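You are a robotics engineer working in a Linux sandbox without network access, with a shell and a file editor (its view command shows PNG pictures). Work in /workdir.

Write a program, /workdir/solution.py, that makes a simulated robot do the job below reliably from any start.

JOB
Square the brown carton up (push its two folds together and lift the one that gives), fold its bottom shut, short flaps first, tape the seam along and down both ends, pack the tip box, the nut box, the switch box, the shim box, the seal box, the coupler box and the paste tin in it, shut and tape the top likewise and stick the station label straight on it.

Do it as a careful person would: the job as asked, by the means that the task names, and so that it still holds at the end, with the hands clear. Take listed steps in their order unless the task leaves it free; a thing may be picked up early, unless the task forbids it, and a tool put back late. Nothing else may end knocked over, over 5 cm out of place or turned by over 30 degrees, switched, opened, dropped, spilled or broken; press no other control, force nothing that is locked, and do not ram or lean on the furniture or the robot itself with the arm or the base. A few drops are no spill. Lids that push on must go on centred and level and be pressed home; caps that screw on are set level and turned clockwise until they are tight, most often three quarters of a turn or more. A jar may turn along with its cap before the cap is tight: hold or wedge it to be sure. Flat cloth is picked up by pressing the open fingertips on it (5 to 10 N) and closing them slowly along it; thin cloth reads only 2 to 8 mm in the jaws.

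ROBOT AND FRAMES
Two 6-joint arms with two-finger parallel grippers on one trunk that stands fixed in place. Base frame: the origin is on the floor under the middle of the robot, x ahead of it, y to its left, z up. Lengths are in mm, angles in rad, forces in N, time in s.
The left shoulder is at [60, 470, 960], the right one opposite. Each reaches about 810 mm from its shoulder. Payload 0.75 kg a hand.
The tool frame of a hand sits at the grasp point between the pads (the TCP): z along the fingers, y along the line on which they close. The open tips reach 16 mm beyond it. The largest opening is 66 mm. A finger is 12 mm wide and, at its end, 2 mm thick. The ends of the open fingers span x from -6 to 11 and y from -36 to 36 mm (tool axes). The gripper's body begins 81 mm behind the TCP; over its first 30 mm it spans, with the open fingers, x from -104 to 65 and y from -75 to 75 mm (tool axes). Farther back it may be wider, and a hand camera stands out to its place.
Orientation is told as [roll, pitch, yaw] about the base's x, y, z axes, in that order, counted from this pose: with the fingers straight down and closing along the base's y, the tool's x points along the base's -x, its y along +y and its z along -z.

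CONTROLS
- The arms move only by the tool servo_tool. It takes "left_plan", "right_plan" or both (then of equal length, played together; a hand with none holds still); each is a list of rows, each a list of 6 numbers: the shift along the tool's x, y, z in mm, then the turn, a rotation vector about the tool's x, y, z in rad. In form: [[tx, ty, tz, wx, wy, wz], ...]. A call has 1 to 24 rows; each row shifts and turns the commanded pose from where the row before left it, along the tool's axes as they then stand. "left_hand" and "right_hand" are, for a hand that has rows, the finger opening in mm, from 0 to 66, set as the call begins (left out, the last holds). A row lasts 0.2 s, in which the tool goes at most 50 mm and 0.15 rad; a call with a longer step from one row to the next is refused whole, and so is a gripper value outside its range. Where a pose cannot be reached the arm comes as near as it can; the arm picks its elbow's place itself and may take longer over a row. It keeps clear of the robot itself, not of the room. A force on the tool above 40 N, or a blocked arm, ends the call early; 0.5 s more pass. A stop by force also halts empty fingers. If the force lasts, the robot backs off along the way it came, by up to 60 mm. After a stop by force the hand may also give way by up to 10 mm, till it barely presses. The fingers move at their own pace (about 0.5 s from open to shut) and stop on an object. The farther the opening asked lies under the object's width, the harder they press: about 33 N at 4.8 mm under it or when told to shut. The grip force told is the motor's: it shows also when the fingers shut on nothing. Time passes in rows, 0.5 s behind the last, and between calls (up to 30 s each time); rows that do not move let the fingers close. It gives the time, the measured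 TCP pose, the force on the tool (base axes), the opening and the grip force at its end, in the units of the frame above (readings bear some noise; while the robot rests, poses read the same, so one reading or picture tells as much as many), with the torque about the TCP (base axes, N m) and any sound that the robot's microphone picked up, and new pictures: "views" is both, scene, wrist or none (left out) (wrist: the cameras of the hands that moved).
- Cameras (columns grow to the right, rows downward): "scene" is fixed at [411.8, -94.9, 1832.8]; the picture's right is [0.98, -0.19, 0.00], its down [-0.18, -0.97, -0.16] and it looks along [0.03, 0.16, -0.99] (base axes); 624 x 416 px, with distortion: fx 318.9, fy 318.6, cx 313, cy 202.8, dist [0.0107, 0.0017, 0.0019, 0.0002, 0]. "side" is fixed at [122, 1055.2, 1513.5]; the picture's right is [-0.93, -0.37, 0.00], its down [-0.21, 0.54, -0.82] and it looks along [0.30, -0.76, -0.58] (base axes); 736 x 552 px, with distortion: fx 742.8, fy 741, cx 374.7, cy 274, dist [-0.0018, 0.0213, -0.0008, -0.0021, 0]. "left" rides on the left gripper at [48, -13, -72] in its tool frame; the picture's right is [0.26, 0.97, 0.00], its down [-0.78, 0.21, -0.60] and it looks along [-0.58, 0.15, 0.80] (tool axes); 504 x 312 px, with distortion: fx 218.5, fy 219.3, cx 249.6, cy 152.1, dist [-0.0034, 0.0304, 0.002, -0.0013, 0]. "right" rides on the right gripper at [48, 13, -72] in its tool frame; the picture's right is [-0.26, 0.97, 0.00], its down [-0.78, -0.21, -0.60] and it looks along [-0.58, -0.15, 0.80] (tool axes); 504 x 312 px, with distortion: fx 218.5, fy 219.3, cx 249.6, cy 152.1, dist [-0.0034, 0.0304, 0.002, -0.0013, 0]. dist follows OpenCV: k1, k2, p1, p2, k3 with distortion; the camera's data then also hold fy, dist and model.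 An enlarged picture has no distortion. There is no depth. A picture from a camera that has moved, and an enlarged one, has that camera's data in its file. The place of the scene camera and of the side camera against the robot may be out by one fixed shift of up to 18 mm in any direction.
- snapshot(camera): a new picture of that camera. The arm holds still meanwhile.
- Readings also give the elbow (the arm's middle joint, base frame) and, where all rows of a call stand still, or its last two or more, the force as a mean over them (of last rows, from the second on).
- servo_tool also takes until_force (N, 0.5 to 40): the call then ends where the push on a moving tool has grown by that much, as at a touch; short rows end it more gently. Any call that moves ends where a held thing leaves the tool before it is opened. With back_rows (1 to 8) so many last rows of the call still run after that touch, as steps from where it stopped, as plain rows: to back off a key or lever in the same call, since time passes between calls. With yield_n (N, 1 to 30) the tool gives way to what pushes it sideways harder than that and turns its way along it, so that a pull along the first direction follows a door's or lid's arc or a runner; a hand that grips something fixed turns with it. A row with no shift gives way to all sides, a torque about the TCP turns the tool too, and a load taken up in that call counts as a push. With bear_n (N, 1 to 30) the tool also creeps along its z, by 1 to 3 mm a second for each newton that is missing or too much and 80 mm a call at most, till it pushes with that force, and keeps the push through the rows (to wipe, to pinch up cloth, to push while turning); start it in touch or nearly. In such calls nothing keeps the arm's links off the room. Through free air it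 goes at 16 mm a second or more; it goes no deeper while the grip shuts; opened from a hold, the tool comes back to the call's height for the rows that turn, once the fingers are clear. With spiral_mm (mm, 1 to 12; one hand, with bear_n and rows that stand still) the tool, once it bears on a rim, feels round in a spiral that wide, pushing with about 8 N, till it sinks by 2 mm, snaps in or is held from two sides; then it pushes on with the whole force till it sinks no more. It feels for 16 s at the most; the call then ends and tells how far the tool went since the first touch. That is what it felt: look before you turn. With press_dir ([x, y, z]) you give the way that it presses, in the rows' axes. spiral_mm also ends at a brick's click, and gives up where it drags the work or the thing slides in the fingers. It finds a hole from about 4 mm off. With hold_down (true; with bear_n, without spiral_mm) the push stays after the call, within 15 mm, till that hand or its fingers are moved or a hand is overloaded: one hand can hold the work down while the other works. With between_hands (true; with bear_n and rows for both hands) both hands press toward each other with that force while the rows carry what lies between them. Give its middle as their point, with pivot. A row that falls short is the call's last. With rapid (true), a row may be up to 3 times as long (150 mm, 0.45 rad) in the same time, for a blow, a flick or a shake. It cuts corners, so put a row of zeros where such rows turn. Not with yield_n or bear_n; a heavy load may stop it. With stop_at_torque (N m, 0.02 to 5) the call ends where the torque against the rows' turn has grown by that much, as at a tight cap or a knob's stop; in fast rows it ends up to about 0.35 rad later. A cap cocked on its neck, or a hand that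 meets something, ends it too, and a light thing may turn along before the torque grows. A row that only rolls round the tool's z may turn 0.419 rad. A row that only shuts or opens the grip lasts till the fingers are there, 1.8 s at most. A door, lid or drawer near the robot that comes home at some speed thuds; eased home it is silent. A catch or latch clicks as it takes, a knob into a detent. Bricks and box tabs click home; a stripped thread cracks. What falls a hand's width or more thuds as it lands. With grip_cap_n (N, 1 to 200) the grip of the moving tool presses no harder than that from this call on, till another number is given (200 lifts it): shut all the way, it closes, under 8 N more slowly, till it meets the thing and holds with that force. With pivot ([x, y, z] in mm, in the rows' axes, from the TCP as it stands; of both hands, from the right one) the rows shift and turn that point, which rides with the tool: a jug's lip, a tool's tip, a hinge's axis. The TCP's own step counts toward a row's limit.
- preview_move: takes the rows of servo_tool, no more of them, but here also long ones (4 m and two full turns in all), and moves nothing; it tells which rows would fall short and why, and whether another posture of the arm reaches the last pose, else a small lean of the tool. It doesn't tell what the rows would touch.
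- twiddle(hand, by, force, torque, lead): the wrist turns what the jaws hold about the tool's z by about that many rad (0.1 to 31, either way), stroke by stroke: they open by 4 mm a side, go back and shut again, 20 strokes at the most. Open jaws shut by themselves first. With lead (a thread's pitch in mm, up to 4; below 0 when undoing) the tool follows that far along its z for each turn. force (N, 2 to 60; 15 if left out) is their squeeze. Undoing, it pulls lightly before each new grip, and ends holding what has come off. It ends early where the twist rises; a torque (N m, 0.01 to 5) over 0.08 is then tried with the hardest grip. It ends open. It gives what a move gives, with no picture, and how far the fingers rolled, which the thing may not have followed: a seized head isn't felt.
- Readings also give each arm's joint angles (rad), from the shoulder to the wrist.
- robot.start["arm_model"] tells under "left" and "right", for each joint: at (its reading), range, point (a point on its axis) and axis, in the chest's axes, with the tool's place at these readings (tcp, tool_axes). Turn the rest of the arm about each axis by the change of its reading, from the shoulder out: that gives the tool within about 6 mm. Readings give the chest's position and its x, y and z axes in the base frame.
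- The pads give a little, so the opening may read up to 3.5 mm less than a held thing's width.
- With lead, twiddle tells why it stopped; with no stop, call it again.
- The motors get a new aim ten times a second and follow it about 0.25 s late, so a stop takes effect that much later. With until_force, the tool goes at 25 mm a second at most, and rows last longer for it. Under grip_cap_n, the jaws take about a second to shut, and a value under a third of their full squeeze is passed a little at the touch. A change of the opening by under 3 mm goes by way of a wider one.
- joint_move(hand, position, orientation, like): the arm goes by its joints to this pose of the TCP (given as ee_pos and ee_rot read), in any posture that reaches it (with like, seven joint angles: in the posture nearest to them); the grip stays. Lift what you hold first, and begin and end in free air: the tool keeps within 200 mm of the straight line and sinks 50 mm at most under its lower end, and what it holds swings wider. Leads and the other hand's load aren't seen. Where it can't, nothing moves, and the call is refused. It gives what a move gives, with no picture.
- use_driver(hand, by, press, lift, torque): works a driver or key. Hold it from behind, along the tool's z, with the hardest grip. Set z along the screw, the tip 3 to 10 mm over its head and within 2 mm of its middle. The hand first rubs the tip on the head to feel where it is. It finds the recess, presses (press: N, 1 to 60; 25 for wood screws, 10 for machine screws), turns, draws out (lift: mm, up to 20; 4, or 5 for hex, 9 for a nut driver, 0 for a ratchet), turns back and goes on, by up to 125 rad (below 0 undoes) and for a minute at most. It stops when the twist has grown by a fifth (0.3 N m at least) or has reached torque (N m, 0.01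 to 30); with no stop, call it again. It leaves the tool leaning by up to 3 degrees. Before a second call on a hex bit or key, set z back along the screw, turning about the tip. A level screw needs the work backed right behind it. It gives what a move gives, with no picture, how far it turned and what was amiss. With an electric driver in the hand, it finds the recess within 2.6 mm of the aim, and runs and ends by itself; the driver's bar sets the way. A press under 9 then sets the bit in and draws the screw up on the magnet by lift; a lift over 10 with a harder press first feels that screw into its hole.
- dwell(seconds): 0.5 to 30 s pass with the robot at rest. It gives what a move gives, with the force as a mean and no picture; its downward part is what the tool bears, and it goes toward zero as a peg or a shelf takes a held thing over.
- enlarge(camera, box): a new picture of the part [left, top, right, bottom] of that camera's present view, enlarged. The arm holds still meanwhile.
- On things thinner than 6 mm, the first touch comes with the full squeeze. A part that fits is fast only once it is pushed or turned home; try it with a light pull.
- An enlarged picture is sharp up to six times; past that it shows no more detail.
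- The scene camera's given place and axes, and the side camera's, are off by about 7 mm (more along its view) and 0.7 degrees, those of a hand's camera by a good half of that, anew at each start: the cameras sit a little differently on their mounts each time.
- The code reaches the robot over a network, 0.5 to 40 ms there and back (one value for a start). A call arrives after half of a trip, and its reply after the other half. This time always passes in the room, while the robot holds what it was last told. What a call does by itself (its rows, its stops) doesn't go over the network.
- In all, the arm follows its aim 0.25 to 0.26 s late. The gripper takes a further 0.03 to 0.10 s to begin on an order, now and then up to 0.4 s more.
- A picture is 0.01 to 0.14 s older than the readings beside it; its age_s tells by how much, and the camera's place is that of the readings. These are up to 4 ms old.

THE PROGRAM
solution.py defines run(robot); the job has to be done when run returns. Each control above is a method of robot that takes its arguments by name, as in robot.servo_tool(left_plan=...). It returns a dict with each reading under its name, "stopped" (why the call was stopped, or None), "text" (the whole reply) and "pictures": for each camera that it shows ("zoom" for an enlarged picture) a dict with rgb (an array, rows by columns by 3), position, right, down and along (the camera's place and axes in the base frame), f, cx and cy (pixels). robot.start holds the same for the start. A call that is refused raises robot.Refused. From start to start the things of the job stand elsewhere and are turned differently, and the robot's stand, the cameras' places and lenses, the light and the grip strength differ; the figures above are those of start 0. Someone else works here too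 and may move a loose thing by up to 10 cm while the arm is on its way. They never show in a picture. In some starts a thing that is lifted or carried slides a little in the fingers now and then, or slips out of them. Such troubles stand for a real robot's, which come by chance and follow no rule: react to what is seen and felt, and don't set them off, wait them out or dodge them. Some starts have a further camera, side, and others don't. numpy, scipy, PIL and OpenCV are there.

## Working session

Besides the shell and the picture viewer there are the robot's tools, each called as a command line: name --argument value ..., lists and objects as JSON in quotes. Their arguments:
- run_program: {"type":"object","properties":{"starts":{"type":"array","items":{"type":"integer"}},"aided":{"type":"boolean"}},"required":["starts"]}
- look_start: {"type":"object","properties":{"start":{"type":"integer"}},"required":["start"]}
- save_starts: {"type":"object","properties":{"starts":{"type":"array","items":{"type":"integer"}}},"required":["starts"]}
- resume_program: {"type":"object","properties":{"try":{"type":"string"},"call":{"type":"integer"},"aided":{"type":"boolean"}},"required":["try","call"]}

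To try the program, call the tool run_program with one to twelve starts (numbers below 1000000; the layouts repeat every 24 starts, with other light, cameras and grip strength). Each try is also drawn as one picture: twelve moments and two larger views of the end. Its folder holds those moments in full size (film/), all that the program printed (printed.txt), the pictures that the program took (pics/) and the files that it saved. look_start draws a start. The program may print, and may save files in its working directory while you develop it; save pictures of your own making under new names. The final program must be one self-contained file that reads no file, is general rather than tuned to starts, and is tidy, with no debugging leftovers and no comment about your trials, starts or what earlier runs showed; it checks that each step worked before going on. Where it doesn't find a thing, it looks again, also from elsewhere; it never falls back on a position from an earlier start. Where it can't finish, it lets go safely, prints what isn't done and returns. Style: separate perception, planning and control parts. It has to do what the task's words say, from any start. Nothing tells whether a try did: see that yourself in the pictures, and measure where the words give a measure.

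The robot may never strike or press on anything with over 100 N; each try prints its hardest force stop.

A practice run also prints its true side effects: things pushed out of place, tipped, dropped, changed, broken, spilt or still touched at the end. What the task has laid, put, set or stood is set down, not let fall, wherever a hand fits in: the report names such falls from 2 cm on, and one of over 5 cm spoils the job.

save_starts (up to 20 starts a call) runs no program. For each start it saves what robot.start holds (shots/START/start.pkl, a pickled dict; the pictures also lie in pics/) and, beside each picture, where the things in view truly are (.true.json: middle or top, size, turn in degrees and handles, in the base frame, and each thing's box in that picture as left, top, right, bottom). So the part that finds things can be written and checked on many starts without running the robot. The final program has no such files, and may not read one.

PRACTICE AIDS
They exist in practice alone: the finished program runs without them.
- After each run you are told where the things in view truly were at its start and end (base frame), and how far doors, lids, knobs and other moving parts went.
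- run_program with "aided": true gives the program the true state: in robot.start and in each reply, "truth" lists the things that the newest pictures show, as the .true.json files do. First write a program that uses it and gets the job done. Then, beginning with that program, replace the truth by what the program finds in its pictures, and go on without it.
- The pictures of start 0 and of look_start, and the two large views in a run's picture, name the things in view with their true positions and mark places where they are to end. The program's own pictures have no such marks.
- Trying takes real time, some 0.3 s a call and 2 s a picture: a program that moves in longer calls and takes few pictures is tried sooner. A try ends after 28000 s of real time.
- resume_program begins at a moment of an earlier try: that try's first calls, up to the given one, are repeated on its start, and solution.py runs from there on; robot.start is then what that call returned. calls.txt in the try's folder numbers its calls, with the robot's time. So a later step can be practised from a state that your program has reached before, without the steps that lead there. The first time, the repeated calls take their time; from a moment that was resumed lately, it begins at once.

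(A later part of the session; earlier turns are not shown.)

```bash
cd /workdir && cat src/see.py src/ctl.py
```

```text
# ---------------------------------------------------------------------------
# Perception
# ---------------------------------------------------------------------------

# Hues against the table's grey: red minus blue, and green minus the mean of both, over their sum.
HUES = {'brown': (0.18, 0.0), 'orange': (0.33, -0.04), 'yellow': (0.3, 0.08), 'red': (0.33, -0.15),
        'blue': (-0.25, -0.04), 'green': (-0.01, 0.16), 'pale': (0.045, 0.0)}


class Camera:
    """A camera's place on its mount, and what is measured of its errors."""

    def __init__(self, name, data, arm=None):
        self.name, self.arm, self.data = name, arm, data
        axes = Rotation.from_matrix(np.column_stack([data['right'], data['down'], data['along']])).as_matrix()
        self.mount = vec(*data['position']), axes
        if arm:
            self.mount = compose(inverse(arm.pose), self.mount)
        self.error = np.zeros(6)    # shift (mm) and turn (rad) in its own axes
        self.grey = None            # how it sees the table

    def pose(self, joints=None):
        pose = compose(self.mount, (self.error[:3], rot_exp(self.error[3:])))
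        return compose(self.arm.pose_at(self.arm.joints if joints is None else joints), pose) if self.arm else pose


class Picture:
    """A picture, with where it was taken from and where the arms were."""

    def __init__(self, camera, data, arms=()):
        self.camera, self.rgb = camera, np.asarray(data['rgb'], np.float32)
        self.joints = camera.arm and camera.arm.joints
        self.focal, self.centre = vec(data['f'], data.get('fy', data['f'])), vec(data['cx'], data['cy'])
        self.distortion = data.get('dist', np.zeros(5))
        self.spheres = [arm_spheres(arm, arm.joints) for arm in arms]
        self.layers = {}

    @property
    def eye(self):
        return self.camera.pose(self.joints)[0]

    def project(self, points):
        place, axes = self.camera.pose(self.joints)
        local = (points - place) @ axes
        x, y = np.moveaxis(local[..., :2] / np.maximum(local[..., 2:], 1), -1, 0).clip(-2, 2)
        k1, k2, p1, p2, _ = self.distortion
        r2 = x * x + y * y
        gain = 1 + k1 * r2 + k2 * r2 * r2 + 2 * p1 * y + 2 * p2 * x
        return np.stack([x * gain + p2 * r2, y * gain + p1 * r2], -1) * self.focal + self.centre

    def hidden(self, points, margin=4.0):
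        """Which of the points an arm hides."""
        eye = self.eye
        rays, result = points - eye, np.zeros(len(points), bool)
        for centres, radii in self.spheres:
            depth = unit(rays) @ (centres - eye).T
            off = ((centres - eye) ** 2).sum(1) - depth ** 2
            result |= ((off < (radii + margin) ** 2) & (depth > 25 + radii)
                       & (depth < np.linalg.norm(rays, axis=1)[:, None] + radii)).any(1)
        return result

    def layer(self, colour):
        """How much of that colour each pixel has; it drops by about 1 across a clear edge."""
        if self.camera.grey is None:
            self.camera.grey = table_grey([self])
        if colour not in self.layers:
            red, green, blue = np.moveaxis(cv2.GaussianBlur(self.rgb, (0, 0), 0.7) / self.camera.grey, -1, 0)
            if colour == 'white':
                layer = np.log(np.minimum(np.minimum(red, green), blue) + 0.1) / 0.35
            elif colour == 'dark':
                layer = -np.log(np.maximum(np.maximum(red, green), blue) + 0.1) / 0.35
            else:
                hue = (red - blue + 1j * (green - (red + blue) / 2)) / (red + green + blue + 0.15)
                hue /= complex(*HUES[colour])
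                layer = (np.minimum(hue.real, 2.3 - hue.real).clip(0, 1)
                         - 2.5 * np.maximum(np.abs(hue.imag) - 0.015 / np.hypot(*HUES[colour]), 0)).clip(0, 1)
            self.layers[colour] = layer.astype(np.float32)
        return self.layers[colour]

    def sample(self, image, pixels):
        return map_coordinates(image, [pixels[..., 1], pixels[..., 0]], order=1, cval=np.nan)

    def colours(self, points):
        """The colours at those of the points that are in sight."""
        pixels = self.project(points[~self.hidden(points)])
        colours = np.stack([self.sample(self.rgb[..., k], pixels) for k in range(3)], -1)
        return colours[~np.isnan(colours[:, 0])]


def level_grid(centre, half_x, half_y, step):
    x, y = np.meshgrid(*(np.arange(-half, half + step / 2, step) for half in (half_x, half_y)), indexing='ij')
    return centre + np.stack([x, y, 0 * x], -1)


def table_grey(pictures):
    """The colour of the table in these pictures."""
    spots = level_grid(vec(500, 0, TABLE), 170, 540, 15).reshape(-1, 3)
    colours = np.vstack([vec(150, 150, 150), *(picture.colours(spots) for picture in pictures)])
    return np.median(colours[(np.ptp(colours, axis=1) < 0.25 * colours.mean(1)) & (colours.mean(1) > 60)], axis=0)


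Edges = namedtuple('Edges', 'parts points pixels across tried')


def find_edges(picture, blocks, marks, reach):
    """Looks across each mark, so many pixels to both sides, for the place where its colour ends."""
    places = blocks.world(marks.parts, marks.points)
    pixels = picture.project(places)
    along = picture.project(places + np.cross(unit(places - picture.eye), marks.normals)) - pixels
    across = unit(along[:, ::-1] * (1, -1) + 1e-9)
    width = int(2 * max(2.5, reach / 4))
    offsets = np.arange(-2 * reach - width, 2 * reach + width + 1) / 2
    profile = picture.sample(picture.layer(marks.colour), pixels[:, None] + across[:, None] * offsets[:, None])
    kernel = np.sign(np.arange(width, -width - 1, -1)) / width
    drops = np.nan_to_num(np.lib.stride_tricks.sliding_window_view(profile, len(kernel), axis=1) @ kernel, nan=-1)
    offsets = offsets[width:-width]
    best = (drops - 0.15 * np.abs(offsets) / reach).argmax(1)
    peak = drops[np.arange(len(best)), best]
    weights = np.maximum(drops - 0.7 * peak[:, None], 0) * (np.abs(offsets - offsets[best, None]) <= width / 3)
    shift = (weights * offsets).sum(1) / (weights.sum(1) + 1e-9) - 0.25
    tried = ~picture.hidden(places) & (drops[:, len(offsets) // 2] != -1)
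    found = tried & (peak > 0.3)
    return Edges(marks.parts[found], marks.points[found], (pixels + across * shift[:, None])[found], across[found],
                 tried.sum())


def adjust(thing, pictures, unknowns, reaches):
    """Fits the unknowns, pairs of an array and its spreads, so that the thing's marks meet the pictures' edges.

    Gives the share of the marks in sight that then lie on an edge, and their number.
    """
    starts = [values.copy() for values, _ in unknowns]
    free = [np.flatnonzero(spreads) for _, spreads in unknowns]

    def misses(steps):
        for (values, spreads), start, index, part in zip(unknowns, starts, free,
                                                         np.split(steps, np.cumsum([len(i) for i in free]))):
            values[index] = start[index] + part * np.asarray(spreads)[index]
        blocks = Blocks(thing.blocks())
        return np.concatenate([((picture.project(blocks.world(e.parts, e.points)) - e.pixels) * e.across).sum(1)
                               for picture, e in edges])

    steps = np.zeros(sum(map(len, free)))
    for reach in reaches:
        edges = [(picture, find_edges(picture, Blocks(thing.blocks()), marks, reach))
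                 for picture in pictures for marks in thing.marks(picture.eye)]
        miss, scale = misses(steps), max(1.0, reach / 4)
        slopes = np.array([misses(steps + probe) - miss for probe in np.eye(len(steps)) * 0.01]).T / 0.01
        change = np.zeros(len(steps))
        for soft in (3, 2, 1, 1, 1, 1):
            weights = 1 / (scale ** 2 + ((miss + slopes @ change) / soft) ** 2)
            change = -np.linalg.solve(slopes.T * weights @ slopes + np.eye(len(steps)),
                                      slopes.T @ (weights * miss) + steps)
        steps += change
        miss = misses(steps)
    met = (np.abs(miss) < 2).sum()
    return met / max(1, sum(e.tried for _, e in edges)), met


def search(thing, picture, span, taken=()):
    """Moves a thing, by up to span along x and y, and turns it to where its marks fit the picture best."""
    eye, start, yaws, step, layouts = picture.eye, thing.state.copy(), thing.YAWS, thing.GRID, []
    for yaw in yaws:
        thing.state[2] = start[2] + yaw
        blocks = Blocks(thing.blocks())
        layouts.append([(marks.colour, blocks.world(*marks[:2]) + marks.normals * step * vec(-1.2, 1.2)[:, None, None])
                        for marks in thing.marks(eye)])
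    centre = vec(*start[:2], layouts[0][0][1][..., 2].mean())
    layouts = [[(colour, np.rint((eye + (p - eye) * (centre[2] - eye[2]) / (p - eye)[..., 2:] - centre)[..., :2]
                                 / step).astype(int)) for colour, p in layout] for layout in layouts]
    pad, half = max(np.abs(cells).max() for layout in layouts for _, cells in layout), span // step
    pixels = picture.project(level_grid(centre, (half + pad) * step, (half + pad) * step, step))
    views = {colour: picture.sample(picture.layer(colour), pixels) for colour, _ in layouts[0]}
    scores = np.zeros((len(yaws), 2 * half + 1, 2 * half + 1), np.float32)
    for score, layout in zip(scores, layouts):
        pairs = [(colour, pair + pad) for colour, cells in layout for pair in cells.swapaxes(0, 1)]
        pairs = pairs[::len(pairs) // 80 + 1]
        for colour, pair in pairs:
            inner, outer = (views[colour][i:i + score.shape[0], j:j + score.shape[1]] for i, j in pair)
            score += np.nan_to_num(inner - outer).clip(-0.3, 1) / len(pairs)
    places = level_grid(centre, half * step, half * step, step)[..., :2]
    scores -= 0.05 * (np.linalg.norm(places - start[:2], axis=2) / span + np.abs(yaws)[:, None, None] / yaws.max())
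    for other in taken:
        scores[:, np.linalg.norm(places - other.state[:2], axis=2) < 35] = -1
    turned, i, j = np.unravel_index(scores.argmax(), scores.shape)
    thing.state[:3] = *places[i, j], start[2] + yaws[turned]


def table_edge(picture):
    """The x of the table's near edge."""
    grid = level_grid(vec(300, 0, TABLE), 130, 480, 2)[:, ::6]
    light = picture.sample(picture.layer('white'), picture.project(grid)).clip(-1.2, 0)
    return grid[2 + np.nan_to_num(light[4:] - light[:-4]).mean(1).argmax(), 0, 0]


class Eyes:
    """Takes pictures and finds the things in them."""

    def __init__(self, rig):
        self.rig = rig
        self.cameras = {name: Camera(name, rig.robot.start['pictures'][name], rig.arms.get(name))
                        for name in ('scene', *HANDS)}

    def picture(self, name, centre=None, radius=None):
        """A new picture: enlarged round a place, where that is given and in view."""
        camera, robot = self.cameras[name], self.rig.robot
        if centre is not None:
            whole = Picture(camera, camera.data)
            size = whole.focal * radius / max((centre - whole.eye) @ camera.pose()[1][:, 2], 1)
            box = (whole.project(centre) + [-size, size]).clip(0, whole.rgb.shape[1::-1]).astype(int)
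            if np.ptp(box, axis=0).min() > 30:
                data = robot.enlarge(camera=name, box=box.ravel().tolist())['pictures']['zoom']
                return Picture(camera, data, self.rig.arms.values())
        return Picture(camera, robot.snapshot(camera=name)['pictures'][name], self.rig.arms.values())

    def locate(self, thing, cameras=('scene',), span=110, taken=()):
        """Looks for a thing round where it is thought to be, and updates its state if it is seen."""
        before = thing.state.copy()
        pictures = [self.picture(name, thing.middle, thing.VIEW + span - 110) for name in cameras]
        search(thing, pictures[0], span, taken)
        if np.linalg.norm(thing.state[:2] - before[:2]) > 50:
            pictures[0] = self.picture(cameras[0], thing.middle, thing.VIEW)
        share, count = adjust(thing, pictures, [(thing.state, thing.spreads)], thing.REACHES)
        if share > 0.6 and count >= 15:
            return True
        thing.state[:] = before
        return False

    def measure_hold(self, gun):
        """Measures, from the other hand, how the tape gun sits in the jaws. Tells whether it was seen there."""
        before, picture = gun.hold.copy(), self.picture('left', gun.blocks()[0][0], 130)
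        picture.spheres = []
        share, count = adjust(gun, [picture], [(gun.hold, (8, 0, 4, 5))], (30, 20, 12, 6, 4, 3))
        if share > 0.3 and count >= 15:
            return True
        gun.hold[:] = before
        return False

    def calibrate(self, carton, pictures):
        """Measures the errors of the arms and the cameras from many pictures of the flat carton."""
        errors = [(self.cameras['scene'].error, (6, 6, 10, 0.01, 0.01, 0.01))]
        for name, arm in self.rig.arms.items():
            camera = self.cameras[name]
            camera.grey = table_grey([picture for picture in pictures if picture.camera is camera])
            errors += [(arm.zero, np.radians([1.5, 0.8, 0.8, 3, 1.5, 3])), (arm.base, (3, 3, 3)),
                       (camera.error, (3, 3, 7, 0.007, 0.007, 0.007))]
        if adjust(carton, pictures, [(carton.state, (20, 20, 3)), *errors], (40, 30, 20, 12, 6, 3, 3))[0] > 0.7:
            return True
        for values, _ in errors:
            values[:] = 0
        return False


# ---------------------------------------------------------------------------
# Control
# ---------------------------------------------------------------------------

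class Failed(Exception):
    """A step cannot be done, or its check says that it did not work."""


class Arm:
    """One arm: its kinematics, its measured errors and the state of its command."""

    UPPER, FORE, HAND, BEND = 305.94, 300.0, 199.7, 0.1974
    LOW = vec(-3.054, -1.815, 0.55, -3.054, -1.832, -3.054)
    HIGH = vec(3.054, 1.221, 3.106, 3.054, 2.199, 3.054)
    SOFTNESS = vec(0.8, 0.155, 0.15, 0.5, 0.5, 0.5)     # degrees for each N m

    def __init__(self, name):
        self.name = name
        self.sign = 1.0 if name == 'right' else -1.0
        self.shoulder = vec(60, -470 * self.sign, 960)
        self.zero = np.zeros(6)     # true joint angles minus their readings
        self.base = np.zeros(3)     # true place of the shoulder minus its given one
        self.held = None            # the thing in its jaws
        self.steady = False         # whether it has to stay where it is, to hold something down
        self.cargo = np.zeros((0, 4))   # spheres round what it holds, in the tool's frame
        self.push = np.zeros(3)     # the force that the hand is to exert
        self.contact = EZ * TIP     # and where, in the tool's axes
        self.joints = self.goal = self.command = self.reading = None
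        self.lead = np.zeros(6)     # how far the command runs ahead of the goal
        self.opening = self.asked = self.force = None

    def read(self, reply):
        name = self.name
        self.joints = np.delete(np.array(reply[name + '_joint angles'], float), 2)
        self.reading = (vec(*reply[name + '_ee_pos']),
                        Rotation.from_euler('xyz', reply[name + '_ee_rot']).as_matrix() @ TOOL_DOWN)
        self.opening = reply[name + '_grip_width']
        self.force = vec(*reply[name + '_wrist_force'])

    def commanded(self, pose):
        """Takes note that the robot has set its command to this pose by itself."""
        self.command, self.goal, self.lead, self.push = pose, self.joints, np.zeros(6), np.zeros(3)

    def chain(self, q):
        """Elbow, wrist, TCP, tool axes and the joints' axes for the given angles."""
        waist = rot_exp(EZ * self.sign * q[0])
        elbow = self.shoulder + waist @ vec(np.sin(q[1] + self.BEND), 0, np.cos(q[1] + self.BEND)) * self.UPPER
        fore = waist @ rot_exp(EY * (q[1] + q[2])) @ rot_exp(EZ * self.sign * q[3])
        wrist = elbow + fore[:, 2] * self.FORE
        axes = fore @ rot_exp(EY * q[4]) @ rot_exp(EZ * self.sign * q[5])
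        hinges = np.array([EZ * self.sign, waist[:, 1], waist[:, 1], fore[:, 2] * self.sign, fore[:, 1],
                           axes[:, 2] * self.sign])
        return elbow, wrist, wrist + axes[:, 2] * self.HAND, axes, hinges

    def pose_at(self, joints):
        """Where the tool truly is at these readings."""
        place, axes = self.chain(joints + self.zero)[2:4]
        return place + self.base, axes

    @property
    def pose(self):
        return self.pose_at(self.joints)

    @property
    def target(self):
        return self.pose_at(self.goal)

    @property
    def tip(self):
        place, axes = self.pose
        return place + axes[:, 2] * TIP

    @property
    def give(self):
        """How far the point of contact is held off its target."""
        pose, target = self.pose, self.target
        return pose[0] - target[0] + (pose[1] - target[1]) @ self.contact

    @property
    def side_force(self):
        """How hard the hand presses sideways, told by how far the soft waist joint is held back."""
        place, axes = self.pose
        lever = np.hypot(*(place + axes @ self.contact - self.shoulder)[:2]) / 1000
        return abs(np.degrees(self.goal + self.lead - self.joints)[0]) / self.SOFTNESS[0] / lever

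    @property
    def load(self):
        return self.held.MASS if self.held else 0.0

    @property
    def busy(self):
        return bool(self.held or self.steady)

    @property
    def lost(self):
        """Whether the jaws have shut although they ought to hold something solid."""
        return self.load > 0 and self.opening < 12

    def take(self, thing):
        """Takes note of what the hand holds, or of None."""
        if self.held:
            self.held.arm = None
        self.held, self.contact, self.cargo = thing, EZ * TIP, np.zeros((0, 4))
        if thing:
            thing.arm, self.cargo, (self.contact, axes) = self, thing.spheres(), inverse(thing.grip)
            self.cargo[:, :3] = self.contact + self.cargo[:, :3] @ axes.T

    def postures(self, pose):
        """The joint readings, for both ways of the wrist, that bring the tool truly to this pose."""
        reach = pose[0] - self.base - pose[1][:, 2] * self.HAND - self.shoulder
        cosine = (reach @ reach - self.UPPER ** 2 - self.FORE ** 2) / (2 * self.UPPER * self.FORE)
        if abs(cosine) > 1:
            return []
        waist, bend = np.arctan2(reach[1], reach[0]), np.arccos(cosine)
        lean = (np.arctan2(np.hypot(reach[0], reach[1]), reach[2])
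                - np.arctan2(self.FORE * np.sin(bend), self.UPPER + self.FORE * cosine))
        m = (rot_exp(EZ * waist) @ rot_exp(EY * (lean + bend))).T @ pose[1]
        pitch, s = np.arccos(np.clip(m[2, 2], -1, 1)), self.sign
        return [vec(s * waist, lean - self.BEND, bend + self.BEND, s * np.arctan2(k * m[1, 2], k * m[0, 2]),
                    k * pitch, s * np.arctan2(k * m[2, 1], -k * m[2, 0])) - self.zero for k in (1, -1)]

    def nearest(self, pose, joints):
        options = [joints + wrap(q - joints, 2 * np.pi) for q in self.postures(pose)]
        return min(options, key=lambda q: np.abs(q - joints).sum(), default=None)

    def slack(self, joints):
        """The least room (rad) that the joints have to their limits."""
        return min((joints - self.LOW).min(), (self.HIGH - joints).min())

    def trace(self, joints, poses, step=25.0):
        """The joints along straight lines through the poses, or None where the arm cannot follow."""
        track, here = [joints], self.pose_at(joints)
        for pose in poses:
            distance, angle = gap(here, pose)
            count = int(max(distance, angle * 200) / step) + 1
            for i in range(1, count + 1):
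                joints = self.nearest(blend(here, pose, i / count), joints)
                if joints is None or self.slack(joints) < 0.02:
                    return None
                track.append(joints)
            here = pose
        return np.array(track)

    def lead_range(self, joints):
        """The lead that carries each joint backward and forward against its friction and its sag."""
        elbow, wrist, place, axes, hinges = self.chain(joints)
        masses = ((0.8, (self.shoulder + elbow) / 2, 1), (0.75, (elbow + wrist) / 2, 2),
                  (0.8, wrist + axes @ vec(-15, 0, 70), 5), (self.load, place + axes[:, 2] * 40, 5))
        pivots = np.array([self.shoulder, self.shoulder, elbow, wrist, wrist, wrist])
        torques = [np.cross(centre - pivots, hinges)[:, 2] * mass * 0.00981 * (np.arange(6) <= last)
                   for mass, centre, last in masses]
        torque = sum(torques) - (np.cross(place + axes @ self.contact - pivots, self.push) * hinges).sum(1) / 1000
        sag = torque * self.SOFTNESS
        friction = 0.15 + np.abs(torque) * vec(0, 0.095, 0.09, 0, 0, 0)
        return np.radians(-sag - friction), np.radians(-sag + friction)

    def row_to(self, pose):
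        """The servo row that takes the tool on to this pose."""
        joints = self.nearest(pose, self.goal)
        if joints is None:
            raise Failed(f'the {self.name} hand cannot reach {pose[0].round()}')
        self.lead = np.clip(self.lead + 15 * (joints - self.goal), *self.lead_range(joints))
        self.goal = joints
        before, self.command = self.command, self.chain(joints + self.lead)[2:4]
        distance, angle = gap(before, self.command)
        self.command = blend(before, self.command, 1 / max(1, distance / 49.5, angle / 0.148))
        shift, axes = compose(inverse(before), self.command)
        return [float(v) for v in (*shift, *rot_log(axes))]


class Rig:
    """Both arms: smooth moves along true poses, with the joints' friction made up for."""

    def __init__(self, robot):
        self.robot = robot
        self.arms = {name: Arm(name) for name in HANDS}
        self.left, self.right = self.arms.values()
        self.heard = ''
        self.note(robot.start)
        for arm in self.arms.values():
            arm.commanded(arm.reading)

    def note(self, reply):
        for arm in self.arms.values():
            arm.read(reply)
        self.heard += str(reply.get('heard') or '')
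        return reply

    def check(self, reply):
        """Raises Failed where a move ended early; the robot then holds the arms where they are."""
        if reply['stopped'] or 'out of reach' in reply['text']:
            for arm in self.arms.values():
                arm.commanded(arm.reading)
            raise Failed(f"a move ended early ({reply['stopped'] or 'out of reach'})")
        for arm in self.arms.values():
            if arm.lost:
                raise Failed(f'the {arm.name} hand has lost what it held')

    def swing(self, arm, joints, halvings=2):
        """Takes an arm by its joints to the given readings. Tells whether the robot found a way there."""
        pose = arm.chain(joints)[2:4]
        with warnings.catch_warnings():
            warnings.filterwarnings('ignore', 'Gimbal lock')
            angles = Rotation.from_matrix(pose[1] @ TOOL_DOWN).as_euler('xyz')
        try:
            reply = self.robot.joint_move(hand=arm.name, position=pose[0].tolist(), orientation=angles.tolist(),
                                          like=np.insert(joints, 2, 0).tolist())
        except self.robot.Refused:
            halves = (arm.joints + joints) / 2, joints
            return halvings > 0 and all(self.swing(arm, half, halvings - 1) for half in halves)
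        self.note(reply)
        arm.commanded(pose)
        self.check(reply)
        return True

    def move(self, left=None, right=None, speed=170.0, wait=0, push=None, **options):
        """Moves the hands together through a pose or a list of poses each.

        push names the force that a hand is to exert from the end of the first leg on.
        """
        paths = {arm: [arm.target] + (poses if isinstance(poses, list) else [poses])
                 for arm, poses in ((self.left, left), (self.right, right)) if poses is not None}
        legs = np.max([[max(d, a * 280, 1e-3) for d, a in map(gap, path, path[1:])] for path in paths.values()], 0)
        forces = {arm: (arm.push, np.asarray((push or {}).get(arm.name, arm.push), float)) for arm in paths}
        legs[0] = max(legs[0], *(2 * np.linalg.norm(new - old) for old, new in forces.values()))
        marks = np.interp(self.pace(legs.sum(), speed * 0.2), np.cumsum([0, *legs]), np.arange(len(legs) + 1))
        marks = np.append(marks, [len(legs)] * wait)
        for part in np.array_split(marks, -(-len(marks) // 24)):
            plans = {arm.name + '_plan': [] for arm in paths}
            for mark, (arm, path) in itertools.product(part, paths.items()):
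                leg, (old, new) = min(int(mark), len(legs) - 1), forces[arm]
                arm.push = old + (new - old) * min(mark, 1)
                plans[arm.name + '_plan'].append(arm.row_to(blend(path[leg], path[leg + 1], mark - leg)))
            self.check(self.note(self.robot.servo_tool(**plans, **options)))

    @staticmethod
    def pace(length, step):
        """Distances along a way, one for each row, that start and end gently."""
        for count in itertools.count(1):
            index = np.arange(count)
            steps = np.minimum(step, np.minimum(8.0 * 2.0 ** np.minimum(index, 4), 2.5 ** np.minimum(count - index, 5)))
            if steps.sum() >= length:
                return np.cumsum(steps) * length / steps.sum()

    def go(self, arm, poses, opening=None, push=None, **options):
        if push is not None:
            options['push'] = {arm.name: push}
        if opening is not None:
            options[arm.name + '_hand'] = arm.asked = float(opening)
        self.move(**{arm.name: poses}, **options)

    def bear(self, arm, newtons):
        """Presses a hand down until it reads at least that force."""
        for _ in range(5):
            if arm.force[2] < newtons:
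                more = min(newtons + 2 - arm.force[2], 12)
                self.go(arm, shifted(arm.target, -EZ), push=arm.push - EZ * more, wait=2)

    def lower(self, arm, way, heights):
        """Goes down a way, height by height, until the hand or its load rests. Gives the height at which it does."""
        free = arm.give[2]
        for height in heights:
            self.go(arm, way(height), speed=35)
            if arm.give[2] > free + 3:
                break
        return height + arm.give[2] - free

    def pause(self, seconds):
        self.note(self.robot.dwell(seconds=seconds))

    def grip(self, arm, opening, **options):
        self.go(arm, arm.target, opening, wait=2, **options)
```

```bash
cd /workdir && cat mk && ls dev && cat dev/h3.py && cat dev/harness.py 2>/dev/null | head -150; cat dry dryall dl tl vv mvd | head -120
```

```text
#!/usr/bin/env python3
# mk [last=N] [retry] [eN.py] [runs/X:step ...] | mk final
import sys,pickle,base64,zlib
src=''.join(open(f'src/{f}.py').read() for f in('geo','ctl','things','see','plan','job'))
if 'final' not in sys.argv:
    S={};last=None;ex=''
    for a in sys.argv[1:]:
        if a.startswith('last='): last=int(a[5:])
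        elif a.endswith('.py'): ex=open('dev/'+a).read()
        elif ':' in a:
            r,k=a.split(':'); key,i,n,b=pickle.load(open(f'{r}/state{k}.pkl','rb')); S[key]=(i,n,base64.b64encode(zlib.compress(b)).decode()); print(r,'call',n)
    src+=''.join(open(f'dev/{f}.py').read() for f in('dbg','truth','main'))+ex+f'\nSTATES={S!r}\nLAST={last}\nRETRY={"retry" in sys.argv}\n'
open('solution.py','w').write(src)
dbg.py
drypatch.py
e1.py
e10.py
e11.py
e12.py
e13.py
e14.py
e15.py
e16.py
e17.py
e18.py
e19.py
e2.py
e20.py
e21.py
e22.py
e23.py
e24.py
e25.py
e26.py
e27.py
e28.py
e29.py
e3.py
e30.py
e4.py
e5.py
e6.py
e7.py
e8.py
e9.py
h1.py
h2.py
h3.py
kin.py
lib0.py
main.py
off.py
rob.py
truth.py
def wallpic(job,spy,arm,sg):
    carton=job.carton; ahead=carton.pose[1][:,0]; c=carton.pose[0]+ahead*123*sg+EZ*(5 if carton.lower.min()>45 else 20); az=carton.state[2]+(180 if sg>0 else 0)
    for daz,dn,ro in itertools.product((0,-25,25,-45,45),(30,45,60),(180,90,-90,0)):
        P=tip_at(c,aim(az+daz,dn,ro),(-70,-12*arm.sign,170))
        q=max(arm.postures(P),key=arm.slack,default=None)
        if q is not None and arm.slack(q)>0 and Planner.clearance(arm,q,job.planner.obstacles(),job.planner.partner(arm))>25 and (P[0]+P[1]@V(48,0,-72)-c)@ahead*sg>80 and job.planner.route(arm,q):
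            job.travel(arm,q); cv2.imwrite(f'v{spy.n:03d}_{arm.name}.jpg',job.eyes.picture(arm.name,c,90).rgb.astype('u1')[...,::-1]); job.park(arm); break
def after(name,job,spy):
    if 'gun back' in name or 'shim' in name or 'label' in name:
        for cam in ('scene','side'):
            try: cv2.imwrite(f'v{spy.n+0:03d}_{cam}.jpg',spy.zoom(job.carton.pose[0]+EZ*40,170,cam)['pictures']['zoom']['rgb'][...,::-1])
            except Exception: pass
    if 'gun back' in name:
        job.park(job.right); wallpic(job,spy,job.left,1); wallpic(job,spy,job.right,-1)
def onmove(job,spy,left,right):
    if job.label and right is not None and not getattr(job,'nlab',0)>3:
        job.nlab=getattr(job,'nlab',0)+1
        for cam in ('scene','side'):
            try:
                d=spy.zoom(job.right.tip+job.right.pose[1][:,2]*30,130,cam)['pictures']['zoom']; cv2.imwrite(f'w{spy.n:03d}_{cam}.jpg',d['rgb'][...,::-1])
                if cam=='scene': pickle.dump((d,dump(job),spy.T.get('station label')),open(f'lab{spy.n}.pkl','wb'))
            except Exception: pass
#!/usr/bin/env python3
# kinematic dry run of solution.py with perfect perception: dry start [v]
import sys,pickle,json,numpy as np,os,io,builtins,warnings
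warnings.simplefilter('ignore')
G={'DRY':True,'__name__':'sol'}; exec(compile(open('solution.py').read(),'solution.py','exec'),G); globals().update({k:G[k] for k in('Arm','Rotation','TOOL_DOWN','rot_exp')})
arg=sys.argv[1]; LAY=pickle.load(open('tmp/layouts.pkl','rb'))[min(int(arg),12)]
st=pickle.load(open(f'shots/{arg}/start.pkl','rb')); os.chdir('tmp')
class Fake:
    class Refused(Exception): pass
    def __init__(s):
        s.start=st; s.A={h:Arm(h) for h in('left','right')}; s.t=0; s.seen=set()
        for a in s.A.values(): a.read(st)
    def attach(s,job,G):
        s.job=job; G['Eyes'].calibrate=lambda *a:True; G['table_edge']=lambda p:LAY['edge']
        if os.path.exists('../dev/drypatch.py'): exec(open('../dev/drypatch.py').read(),G)
    def locate(s,t):
        if t.name not in s.seen: t.state[:3]=LAY[t.name][:3]; s.seen.add(t.name)
        return True
    def rep(s):
        r=dict(st,text='',stopped=None,t=s.t,heard='rip')
        for h,a in s.A.items():
            p,R=a.chain(a.joints)[2:4]; r.update({h+'_joint angles':np.insert(a.joints,2,0),h+'_ee_pos':p,h+'_ee_rot':Rotation.from_matrix(R@TOOL_DOWN).as_euler('xyz'),h+'_grip_width':a.opening})
        return r
    def joint_move(s,hand,like,**k): q=np.delete(like,2); s.t+=1+np.abs(q-s.A[hand].joints).max(); s.A[hand].joints=q; return s.rep()
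    def servo_tool(s,**k):
        for h,a in s.A.items():
            a.opening=k.get(h+'_hand',a.opening); p,R=a.chain(a.joints)[2:4]
            for row in k.get(h+'_plan',[]):
                p,R=p+R@row[:3],R@rot_exp(row[3:]); q=a.nearest((p,R),a.joints)
                if q is None or a.slack(q)<-0.06: raise Exception(f'limit {h} {p} {q}')
                if np.abs(q-a.joints).max()>0.6: print('FAST JOINT',h,p,q-a.joints)
                a.joints=q; n=len(k[h+'_plan'])
        s.t+=0.5+0.2*n; return s.rep()
    def dwell(s,**k): return s.rep()
    def snapshot(s,**k): return s.rep()
    def enlarge(s,**k): return dict(text='',pictures={'zoom':st['pictures'][k['camera']]})
ST=[0]; f=Fake(); G['print']=lambda *a,**k:(None if 'file' in k else print(*a) if len(sys.argv)>2 or a[0][:2] in('OK','FA') else print(*a,end='; ') if a[0] in('pair',) or a[0]=='carry' and ST[0] in(4,19) else (float(a[2])<0.4 and not (a[3] and a[3][0] in('stop_fold','fork_fold','pinch_label','lay_label')) and (a[3] or ST[0] not in(1,24)) and print(ST[0],a[1][0]+a[2],a[3] and a[3][0],end='; ')) if a[0]=='plan' else ST.__setitem__(0,a[1]) if a[0]=='STEP' else None); print(arg,end=': '); G['run'](f)
#!/bin/bash
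printf '%s\n' ${@:-0 1 2 3 4 5 6 7 8 9 10 11 13} | OMP_NUM_THREADS=1 OPENBLAS_NUM_THREADS=1 xargs -P2 -I{} sh -c './dry {} 2>&1 | cut -c1-700' | sort -n
#!/bin/bash
# dl run from to : dev log between two call numbers
awk -F'[][ ]' -v a=${2:-0} -v b=${3:-9999} '/^\[/{n=$2} n>=a&&n<=b' runs/$1/dev.txt | sed 's/  */ /g; s/\. / /g; s/\.\]/]/g; s/\[ /[/g; s/ \]/]/g; s/nan/_/g; s/-0\b/0/g; s/array//' | cut -c1-${4:-210}
#!/usr/bin/env python3
# tl run : tape log
import sys,re
h='';g='';on=True
for l in open(f'runs/{sys.argv[1]}/dev.txt'):
    if 'STEP' in l: on='taping' in l
    if 'heard: ' in l: h=re.search(r"heard: ([^']*)",l)[1]
    if ' mv r' in l: g=re.sub(r'[ .]+',' ',re.search(r'give \[(.*?)\]',l)[1]).replace('-0','0')
    m=re.match(r'\[(\d+) .*roller \[(.*?)\] tilt (\S+).*skew (?P<s>\S+).*Fw (\S+)',l)
    if m and on: print(m[1],*[round(float(x)) for x in m[2].split()],'t'+m[3],'s'+m['s'],'F'+m[5],'g('+g.strip()+')',h.upper(),end=' | '); h=''
print()
#!/usr/bin/env python3
# vv cols globs : montage of files
import sys,glob,cv2,numpy as np
c,*ns=sys.argv[1:]; c=int(c); W=1500//c; H=W*2//3
fs=[f for n in ns for f in sorted(glob.glob(n))]
M=np.zeros((-(-len(fs)//c)*H,c*W,3),'u1')
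for k,f in enumerate(fs):
    i=cv2.imread(f); s=min(W/i.shape[1],H/i.shape[0]); i=cv2.resize(i,(int(i.shape[1]*s),int(i.shape[0]*s)),interpolation=cv2.INTER_AREA); cv2.putText(i,f.split('start')[-1][:-4],(3,14),0,0.5,(0,255,255),1); M[k//c*H:k//c*H+i.shape[0],k%c*W:k%c*W+i.shape[1]]=i
cv2.imwrite('tmp/a.png',M)
#!/usr/bin/env python3
# mvd run : when things moved
import pickle,sys,numpy as np
L=pickle.load(open(f'runs/{sys.argv[1]}/log.pkl','rb')); P={}
for i,r in enumerate(L):
    for t in r.get('truth',[]):
        n=t['name']
        if 'carton' in n or (len(sys.argv)>2 and not any(k in n for k in sys.argv[2:])): continue
        c=np.array(t['centre'])
        if n in P and np.linalg.norm(c-P[n][1])>3 and P[n][1][2]<780 and (c[1]>180 or 'gun' in n): print(n,P[n][0],'->',i,P[n][1],c,t['yaw'],t['tilt'])
        P[n]=(i,c)
```

```bash
cd /workdir && cat dev/main.py dev/dbg.py dev/truth.py | cut -c1-260; ls runs/061_start0 | head -80 | tr '\n' ' '; ./vv 4 'runs/061_start0/w*' 'runs/061_start5/w*_scene*' 'runs/061_start10/w*_scene*'
```

```text
# ---- dev harness
import io,base64,zlib,time,traceback
class _P(pickle.Pickler):
    def persistent_id(s,o):
        if isinstance(o,Spy): return 'spy'
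        if isinstance(o,(type,type(unit))) and globals().get(o.__name__) is o and not o.__module__.startswith(('scipy','numpy','collections')): return o.__name__
        if isinstance(o,np.ndarray) and o.size>100000: return o.shape
def dump(job):
    b=io.BytesIO(); _P(b).dump(job); return b.getvalue()
def undump(b,spy):
    u=pickle.Unpickler(io.BytesIO(b)); u.persistent_load=lambda k: spy if k=='spy' else np.zeros(k) if isinstance(k,tuple) else globals()[k]; return u.load()
def true_state(thing,truth,T):
    if isinstance(thing,Carton):
        k=true_carton(truth)
        if not k: return None
        c,R,a,ang,_=k; names='flbr'; e='t'
        if R[:,2]@thing.pose[1][:,2]<0: R=R*V(1,-1,-1); a=180-a; names='blfr'; e='b'
        return V(*c[:2],thing.state[2]+wrap(azimuth(R[:,0])-thing.state[2]),a,np.degrees(np.arctan2(R[2,1],R[2,2])),*[ang.get(n+e,np.nan) for n in names])
    t=T.get(thing.name) or T.get('red '+thing.name)
    if not t: return None
    if isinstance(thing,Gun): return V(*(V(*t['centre'])-turn(EZ,t['yaw'])@V(-142.2,52.8,0))[:2],t['yaw'])
    return V(*t['centre'][:2],thing.state[2]+wrap(t['yaw']-thing.state[2],90)*(thing.name!='paste tin'))
def why(arm,p,grasp,stages,options,scenes,partner=None,opening=None,like=None):
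    T=p.track; S=np.minimum(T-arm.LOW,arm.HIGH-T); D=np.abs(np.diff(T,axis=0)); pl=np.array([arm.pose_at(q)[0] for q in T]); R=[]
    for i,(st,B) in enumerate(zip(stages,scenes if isinstance(scenes,list) else itertools.repeat(scenes))):
        P=p.way(*st); q=arm.nearest(P,T[np.linalg.norm(pl-P[0],axis=1).argmin()]); c,r=arm_spheres(arm,q,opening); d=(B.distance(c)-r)[FINGERTIPS:-4]; k=Planner.clearance(arm,q,B,partner,opening,True)
        R.append((round(k),i,f'sph{d.argmin()+FINGERTIPS}@{c[d.argmin()+FINGERTIPS].round()}' if d.min()<=k else 'self' if Planner.clearance(arm,q,B,None,opening,True)<=k else 'other'))
    return f'slack {S.min():.2f} q{S.argmin()%6+1}@{S.argmin()//6}/{len(T)} step {D.max():.2f} room {min(R)}'
def run(robot):
    spy=Spy(robot); DRY='DRY' in globals(); out=open('dev.txt','w'); t00=time.time()
    def log(*a):
        print(f'[{spy.n+BASE[0]} {spy.t:.0f}s]',*a,file=out,flush=True)
        if DRY: print(*a)
    _pr=print
    def pr(*a,**k):
        _pr(*a,**k)
        if 'file' not in k and not DRY: _pr(f'[{spy.n+BASE[0]}] PRINT',*a,file=out,flush=True)
    globals()['print']=pr; globals()['log']=spy.say=log; BASE=[0]; first=0
    _adj=adjust; last={}
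    def adj(*a): last['q']=_adj(*a); last['a']=a; return last['q']
    globals()['adjust']=adj; _loc=Eyes.locate
    def loc(s,thing,*a,**k):
        if DRY: return robot.locate(thing)
        before=copy.deepcopy(thing); ok=_loc(s,thing,*a,**k); tr=true_state(thing,spy.truth,spy.T); L=last['a']
        log('see',thing.name,ok,'%.2f %d'%last['q'],thing.state,'ERR',None if tr is None else thing.state-tr)
        open(f'see{spy.n+BASE[0]:03d}.pkl','wb').write(dump((before,a,k,tr,[(p.camera,p.joints,p.spheres,p.call) for p in L[1]]))); return ok
    _mh=Eyes.measure_hold
    def mh(s,gun):
        if DRY: return True
        h0=gun.hold.copy(); ok=_mh(s,gun); h=compose(inverse(true_gun(spy.T['red tape gun'],gun.arm.pose)),gun.arm.pose)
        log('hold',ok,'%.2f %d'%last['q'],gun.hold,'true',h[0]+h[1][:,2]*16,'%.1f'%np.degrees(np.arcsin(-h[1][2,2])),'roller err',compose(h,inverse(gun.grip))[0])
        open(f'hold{spy.n+BASE[0]:03d}.pkl','wb').write(dump((gun,h0,h,[(p.camera,p.joints,p.spheres,p.call) for p in last['a'][1]]))); return ok
    Eyes.measure_hold=mh
    Eyes.locate=loc; _pic=Eyes.picture
    def pic(s,*a): p=_pic(s,*a); p.call=DRY or dict(png=cv2.imencode('.png',p.rgb.astype('u1'))[1].tobytes(),f=p.focal[0],fy=p.focal[1],cx=p.centre[0],cy=p.centre[1],dist=p.distortion); return p
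    Eyes.picture=pic; _ch=Planner.choose
    def ch(s,arm,*a,**k):
        t=time.process_time(); p=_ch(s,arm,*a,**k); log('plan',arm.name,'%.2f'%p.score,p.way and (p.way.func.__name__,p.way.keywords,p.track[0]),'%.1fs'%(time.process_time()-t),p.way and why(arm,p,*a,**k)); return p
    Planner.choose=ch; _go=Rig.move
    def mv(s,left=None,right=None,*a,**k):
        try: _go(s,left,right,*a,**k)
        finally:
            if not DRY and 'onmove' in globals(): onmove(job,spy,left,right)
            if not DRY: log('  mv',*[f'{A.name[0]} {A.tip.round()} give {A.give.round()} F {A.force.round()} g{A.opening:.0f}' for A,p in((s.left,left),(s.right,right)) if p is not None],'C',np.round(true_state(job.carton,spy.truth,spy.T) if true_carton(spy.tr
            if not DRY and s.right.held is job.gun and right is not None and true_carton(spy.truth) and any('gun' in t['name'] for t in spy.truth):
                G=true_gun(spy.T['red tape gun'],s.right.pose); h=compose(inverse(G),s.right.pose); log('     ',gunrep(G,*true_carton(spy.truth)[:2]),'hold',h[0]+h[1][:,2]*16,'%.1f'%np.degrees(np.arcsin(-h[1][2,2])),'Fw %.1f'%s.right.side_force)
    Rig.move=mv; _sw=Rig.swing
    def sw(s,arm,q,*a):
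        q0=arm.joints; ok=_sw(s,arm,q,*a)
        if a or not ok: log('  swing',arm.name,q0.round(2).tolist(),q.round(2).tolist(),a,ok)
        return ok
    Rig.swing=sw; _ca=Job.carry
    def ca(s,*a,**k): log('carry',np.round(a),k); return _ca(s,*a,**k)
    Job.carry=ca; _lp=Job.label_plans
    def lp(s): r=_lp(s); log('pair','%.2f %.2f'%(r[0].score,r[1].score),list(r[1].way.keywords.values())); return r
    Job.label_plans=lp
    if STATES:
        f=spy.snapshot(camera='scene')['pictures']['scene']['position']; key=min(STATES,key=lambda k:np.abs(V(*k)-f).sum())
        first,BASE[0],b=STATES[key]; job=undump(zlib.decompress(base64.b64decode(b)),spy); job.rig.note(spy.start)
        for A in (job.left,job.right): A.__dict__={**Arm(A.name).__dict__,**A.__dict__}
        job.planner.__dict__={**Planner([]).__dict__,**job.planner.__dict__}
        job.gun.__dict__={**Gun().__dict__,**job.gun.__dict__}
        if not hasattr(job,'feeder'):
            old=job.label; job.feeder=Feeder(); job.feeder.state[:]=old.state; T=job.planner.things; T[T.index(old)]=job.feeder; job.label=job.hidden=job.gun_place=None
            job.carton.state=np.delete(job.carton.state,5); job.carton.state[4]=round(job.carton.state[4]/90)*90
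            for t in T+job.goods: t.__dict__.setdefault('arm',None)
            if job.gun not in T: T.insert(1,job.gun); job.gun.arm=None; job.gun_place=copy.deepcopy(job.gun); job.right.take(job.gun)
            job.left.steady=first in(6,7,21,22)
            if job.carton.flaps.min()>80: job.carton.flaps[:]=90
        _E=Eyes; globals()['Eyes']=lambda r:None; job.__dict__={**Job(spy).__dict__,**job.__dict__}; globals()['Eyes']=_E
        if 'upgrade' in globals(): upgrade(job)
    else: job=Job(spy)
    if DRY: robot.attach(job,globals())
    try:
        for i,(name,step) in list(enumerate(job.steps()))[first:LAST]:
            if 'experiment' in globals() and STATES: experiment(job,spy); break
            log('STEP',i,name); job.attempt(name,step) if RETRY else step()
            if not DRY:
                if 'after' in globals(): after(name,job,spy)
                spy.dwell(seconds=0.5); pickle.dump((tuple(map(float,job.eyes.cameras['scene'].mount[0])),i+1,spy.n+BASE[0],dump(job)),open(f'state{i+1}.pkl','wb'))
                if i==0: [log('cal',a.name,np.degrees(a.zero),a.base,job.eyes.cameras[a.name].error*V(1,1,1,57,57,57),job.edge) for a in (job.left,job.right)]
        print('OK t=%.0f real=%.0f'%(spy.t,time.time()-t00))
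    except Exception as e:
        log(traceback.format_exc()); print('FAIL',i,name,repr(e)[:150],'line',[f'{f.name}:{f.lineno}' for f in traceback.extract_tb(e.__traceback__)][1:4],'call',spy.n+BASE[0])
    if not DRY:
        for cam in ('side','scene'):
            try: spy.zoom(job.carton.pose[0],260,cam)
            except Exception: pass
        spy.save()
import pickle
from scipy.optimize import least_squares
np.set_printoptions(precision=1,suppress=True,linewidth=200)
V=vec; Rot=Rotation; rot=turn; tip=tip_at
class Spy:
    "wraps the robot: keeps truth and a log"
    def __init__(s,robot):
        s.r=robot; s.Refused=robot.Refused; s.log=[]; s.T={}; s.truth=[]; s.cams={}; s.n=0; s.t=0; s.say=print
        s.start=robot.start if 't' in robot.start else s.dwell(seconds=0.5)
        s.take(s.start)
    def take(s,res):
        s.t=res.get('t',s.t)
        if res.get('truth'): s.truth=res['truth']
        for t in res.get('truth',[]): s.T[t['name'].replace('brown carton ','')]=t
        s.log.append({k:v for k,v in res.items() if k!='pictures'})
        x=[l for l in res['text'].split('\n') if l and not l.startswith(('left_','right_','chest','t:','left joints','right joints','stops so'))]
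        if x and 't' in res and len(s.log)>1: s.say('  !!',str(x)[:300])
        return res
    def __getattr__(s,k):
        if k.startswith('_'): raise AttributeError(k)
        def f(**a): r=getattr(s.r,k)(**a); s.n+=1; return s.take(r)
        return f
    def save(s): pickle.dump(s.log,open('log.pkl','wb'))
    def zoom(s,c,rad,cam='side'):
        if cam not in s.cams: s.cams[cam]=s.r.start.get('pictures',{}).get(cam) or s.snapshot(camera=cam)['pictures'][cam]
        p=s.cams[cam]
        d=np.array(c)-p['position']; z=d@p['along']; u=p['f']*(d@p['right'])/z+p['cx']; v=p['f']*(d@p['down'])/z+p['cy']; r=p['f']*rad/z
        H,W=p['rgb'].shape[:2]
        return s.enlarge(camera=cam,box=[int(max(0,u-r*W/H)),int(max(0,v-r)),int(min(W,u+r*W/H)),int(min(H,v+r))])
    def carton(s,show=True):
        c,R,a,ang,res=true_carton(s.truth)
        if show: print('     C',c,'u az %.1f el %.1f'%(azimuth(R[:,0]),np.degrees(np.arcsin(R[2,0]))),'w',(R[:,2]*100).round(),'a',a,' '.join(f'{k}={v:.0f}' for k,v in sorted(ang.items())))
        return c,R,(90 if "DRY" in globals() else a),ang
def show(rig,*hs):
    for h in hs:
        a=rig.arms[{'l':'left','r':'right'}[h]]; print(f'#{rig.robot.n}',h,'tip',a.tip,'give',a.give,'F',a.force,'g',a.opening)
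def jump(rig,arm,pose,then=(),branch=None):
    best=[]
    for k,q in enumerate(arm.postures(pose)):
        Q=arm.trace(q,list(then))
        if Q is not None and branch in(None,k) and arm.slack(Q)>0: best.append((min(0.2,arm.slack(Q))-0.005*np.abs(q-arm.joints).sum(),q))
    rig.swing(arm,max(best,key=lambda b:b[0])[1])
def begin(robot):
    s=Spy(robot); r=Rig(s)
    for a in (r.left,r.right): r.swing(a,a.joints)
    return s,r,r.left,r.right
def look(s):
    s.snapshot(camera='scene'); return s.carton()
def given(s,c,R,a):
    return (V(*c),np.array(R,float).T,a,{}) if 'DRY' in globals() else look(s)
def upright(c,R,a):
    "frames of the four walls of a standing carton: name -> (hinge middle of the upper flap, outward normal)"
    return {n[0]:(c+R@(m+o*1.75)+EZ*(50.5 if n in('front','back') else 47),R@o) for n,(m,d,o) in wall_frames(a).items()}
def onflap(F,f,rho,off=0):
    h,o=F; return h+(EZ*cosd(f)-o*sind(f))*rho+(o*cosd(f)+EZ*sind(f))*(1.75+off)
def high(arm,pose,z=1090):
    w=pose[0]-pose[1][:,2]*200+EZ*(z-pose[0][2])-arm.shoulder; d=np.hypot(*w[:2]); m=min(d,np.sqrt(560**2-w[2]**2))
    return shifted(pose,V(*(w[:2]*(m/d-1)),z-pose[0][2]))
def via(r,arm,poses,z=1090,opening=None):
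    r.go(arm,high(arm,arm.target,z)); h=high(arm,poses[0],z); jump(r,arm,h,poses); r.go(arm,poses[0],opening)
def hold(C,a,k,pitch,off=0,w=-10):
    n=V(k*sind(a),k*cosd(a),0); t=V(0,0,k); z=-n; R=np.column_stack([np.cross(t,z),t,z])
    if R[1,0]>0: R=R@turn(EZ,180)
    return compose(C,tip(V(k*120,0,w)+n*(3.5+off+5.5*sind(abs(pitch))),R@turn(EY,pitch)))
def gunpose(s):
    t=s.T.get('red tape gun',dict(centre=[431,-288,769],yaw=5)); R=turn(EZ,t['yaw']); return V(*t['centre'])-R@V(-142.2,52.8,0),R
GRIP=Gun().grip
def gunat(c,u,x,z,tilt):
    "roller centre x along the seam from the middle, z above the top face"
    X=-EZ*cosd(tilt)-u*sind(tilt); Z=np.cross(EZ,u); return c+u*x+EZ*(52.25+z),np.column_stack([X,np.cross(Z,X),Z])
def true_gun(t,hand):
    "true gun pose from its truth entry and the hand's pose"
    G=compose(hand,inverse(GRIP))
    if not t or 'DRY' in globals(): return G
    d=V(*t['handles'][0])-V(*t['centre'])
    def f(w):
        R=rot_exp(w)@G[1]
        return [*(R@V(-92.8,-18.3,0)-d)/0.4,(np.degrees(np.arccos(R[2,2]))-t['tilt'])/0.3,R[:,0]@heading(t['yaw']+90)*200,*(R[:,1]-G[1][:,1])*40]
    R=rot_exp(least_squares(f,[.001,0,0]).x)@G[1]
    return V(*t['centre'])-R@V(-142.2,52.8,0),R
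def gunrep(G,k,K):
    u=K[:,0]*np.sign(-K[:,0]@G[1][:,1]); B=np.column_stack([u,np.cross(EZ,u),EZ]); p=(G[0]-k)@B-V(0,0,52.25); M=B.T@G[1]
    return 'roller %s tilt %.0f cant %.1f skew %.1f'%(p,np.degrees(np.arctan2(-M[0,0],-M[2,0])),np.degrees(M[2,2]),np.degrees(M[0,2]))
def waist(arm):
    q=arm.nearest(arm.command,arm.joints); p=arm.pose[0]+arm.pose[1]@arm.contact-arm.shoulder
    return np.degrees(q[0]-arm.joints[0])/0.8/np.hypot(*p[:2])*1000
from scipy.optimize import least_squares
SIDES=('front','left','back','right')
def wall_frames(a):
    c,s=85*cosd(a),85*sind(a)
    K=[V(-120+c,-s,0),V(120+c,-s,0),V(120-c,s,0),V(-120-c,s,0)]
    return {n:((K[i]+K[(i+1)%4])/2,unit(K[(i+1)%4]-K[i]),np.cross(unit(K[(i+1)%4]-K[i]),EZ)) for i,n in enumerate(SIDES)}
def true_carton(truth):
    T={t['name'].replace('brown carton ',''):t for t in truth}
    a=[T[n]['now'] if n!='back wall' else 180-T[n]['now'] for n in T if n.endswith('wall')]
    a=a[0] if a else 90
    F=wall_frames(a); A=[];B=[]; ang={}
    for n,t in T.items():
        w=n.split()
        if n=='brown carton': A.append(F['front'][0]+F['front'][2]*1.75); B.append(t['centre'])
        elif n=='inside': A.append(F['front'][0]+V(0,85,-45)); B.append(t['top'])
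        elif n.endswith('wall'): A.append(F[w[0]][0]+F[w[0]][2]*1.75); B.append(t['centre'])
        elif n.endswith('flap'):
            m,d,o=F[w[0]]; sg=1 if w[1]=='top' else -1
            p=m+o*1.75+EZ*sg*(50.5 if w[0] in('front','back') else 47)
            A+=[p,p+43*(EZ*sg*cosd(t['now'])-o*sind(t['now']))]; B+=[t['pivot'],t['centre']]; ang[w[0][0]+w[1][0]]=t['now']
    if len(A)<3: return None
    A=np.array(A);B=np.array(B,float)
    R,res=Rot.align_vectors(B-B.mean(0),A-A.mean(0)); R=R.as_matrix()
    return B.mean(0)-R@A.mean(0),R,a,ang,res/np.sqrt(len(A))
def carton(r,show=True):
    c,R,a,ang,res=true_carton(r.log[-1]['truth'])
    if show: print('     C',c,'u az %.1f el %.1f'%(np.degrees(np.arctan2(R[1,0],R[0,0])),np.degrees(np.arcsin(R[2,0]))),'w',(R[:,2]*100).round(),'a',a,' '.join(f'{k}={v:.0f}' for k,v in sorted(ang.items())),'res %.1f'%res)
    return c,R,a,ang
STARTS={318.9: 0, 564.1: 10, 413.1: 2, 502.1: 3, 326.1: 4, 520.6: 5, 453.8: 6, 399.3: 7, 301.1: 9, 410.4: 11, 374.4: 12, 407.0: 13, 374.3: 14, 385.6: 15, 412.4: 16, 376.3: 17, 405.4: 18, 389.0: 19, 457.0: 20, 375.4: 21, 370.6: 22, 393.2: 23}
def which(robot): return STARTS.get(round(float(robot.start['pictures']['scene']['f']),1))
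calls.txt dev.txt film film.png hold202.pkl hold540.pkl lab614.pkl lab617.pkl lab620.pkl lab623.pkl log.pkl pics printed.txt see005.pkl see007.pkl see009.pkl see011.pkl see013.pkl see015.pkl see017.pkl see018.pkl see020.pkl see022.pkl see024.pkl see070.pkl see071.pkl see072.pkl see073.pkl see074.pkl see075.pkl see076.pkl see077.pkl see078.pkl see079.pkl see085.pkl see102.pkl see112.pkl see120.pkl see130.pkl see137.pkl see143.pkl see151.pkl see163.pkl see180.pkl see185.pkl see191.pkl see252.pkl see270.pkl see278.pkl see291.pkl see299.pkl see307.pkl see311.pkl see314.pkl see328.pkl see332.pkl see335.pkl see348.pkl see352.pkl see355.pkl see369.pkl see372.pkl see374.pkl see378.pkl see381.pkl see395.pkl see398.pkl see400.pkl see404.pkl see407.pkl see422.pkl see426.pkl see429.pkl see444.pkl see448.pkl see451.pkl see468.pkl see475.pkl see484.pkl see492.pkl 
```

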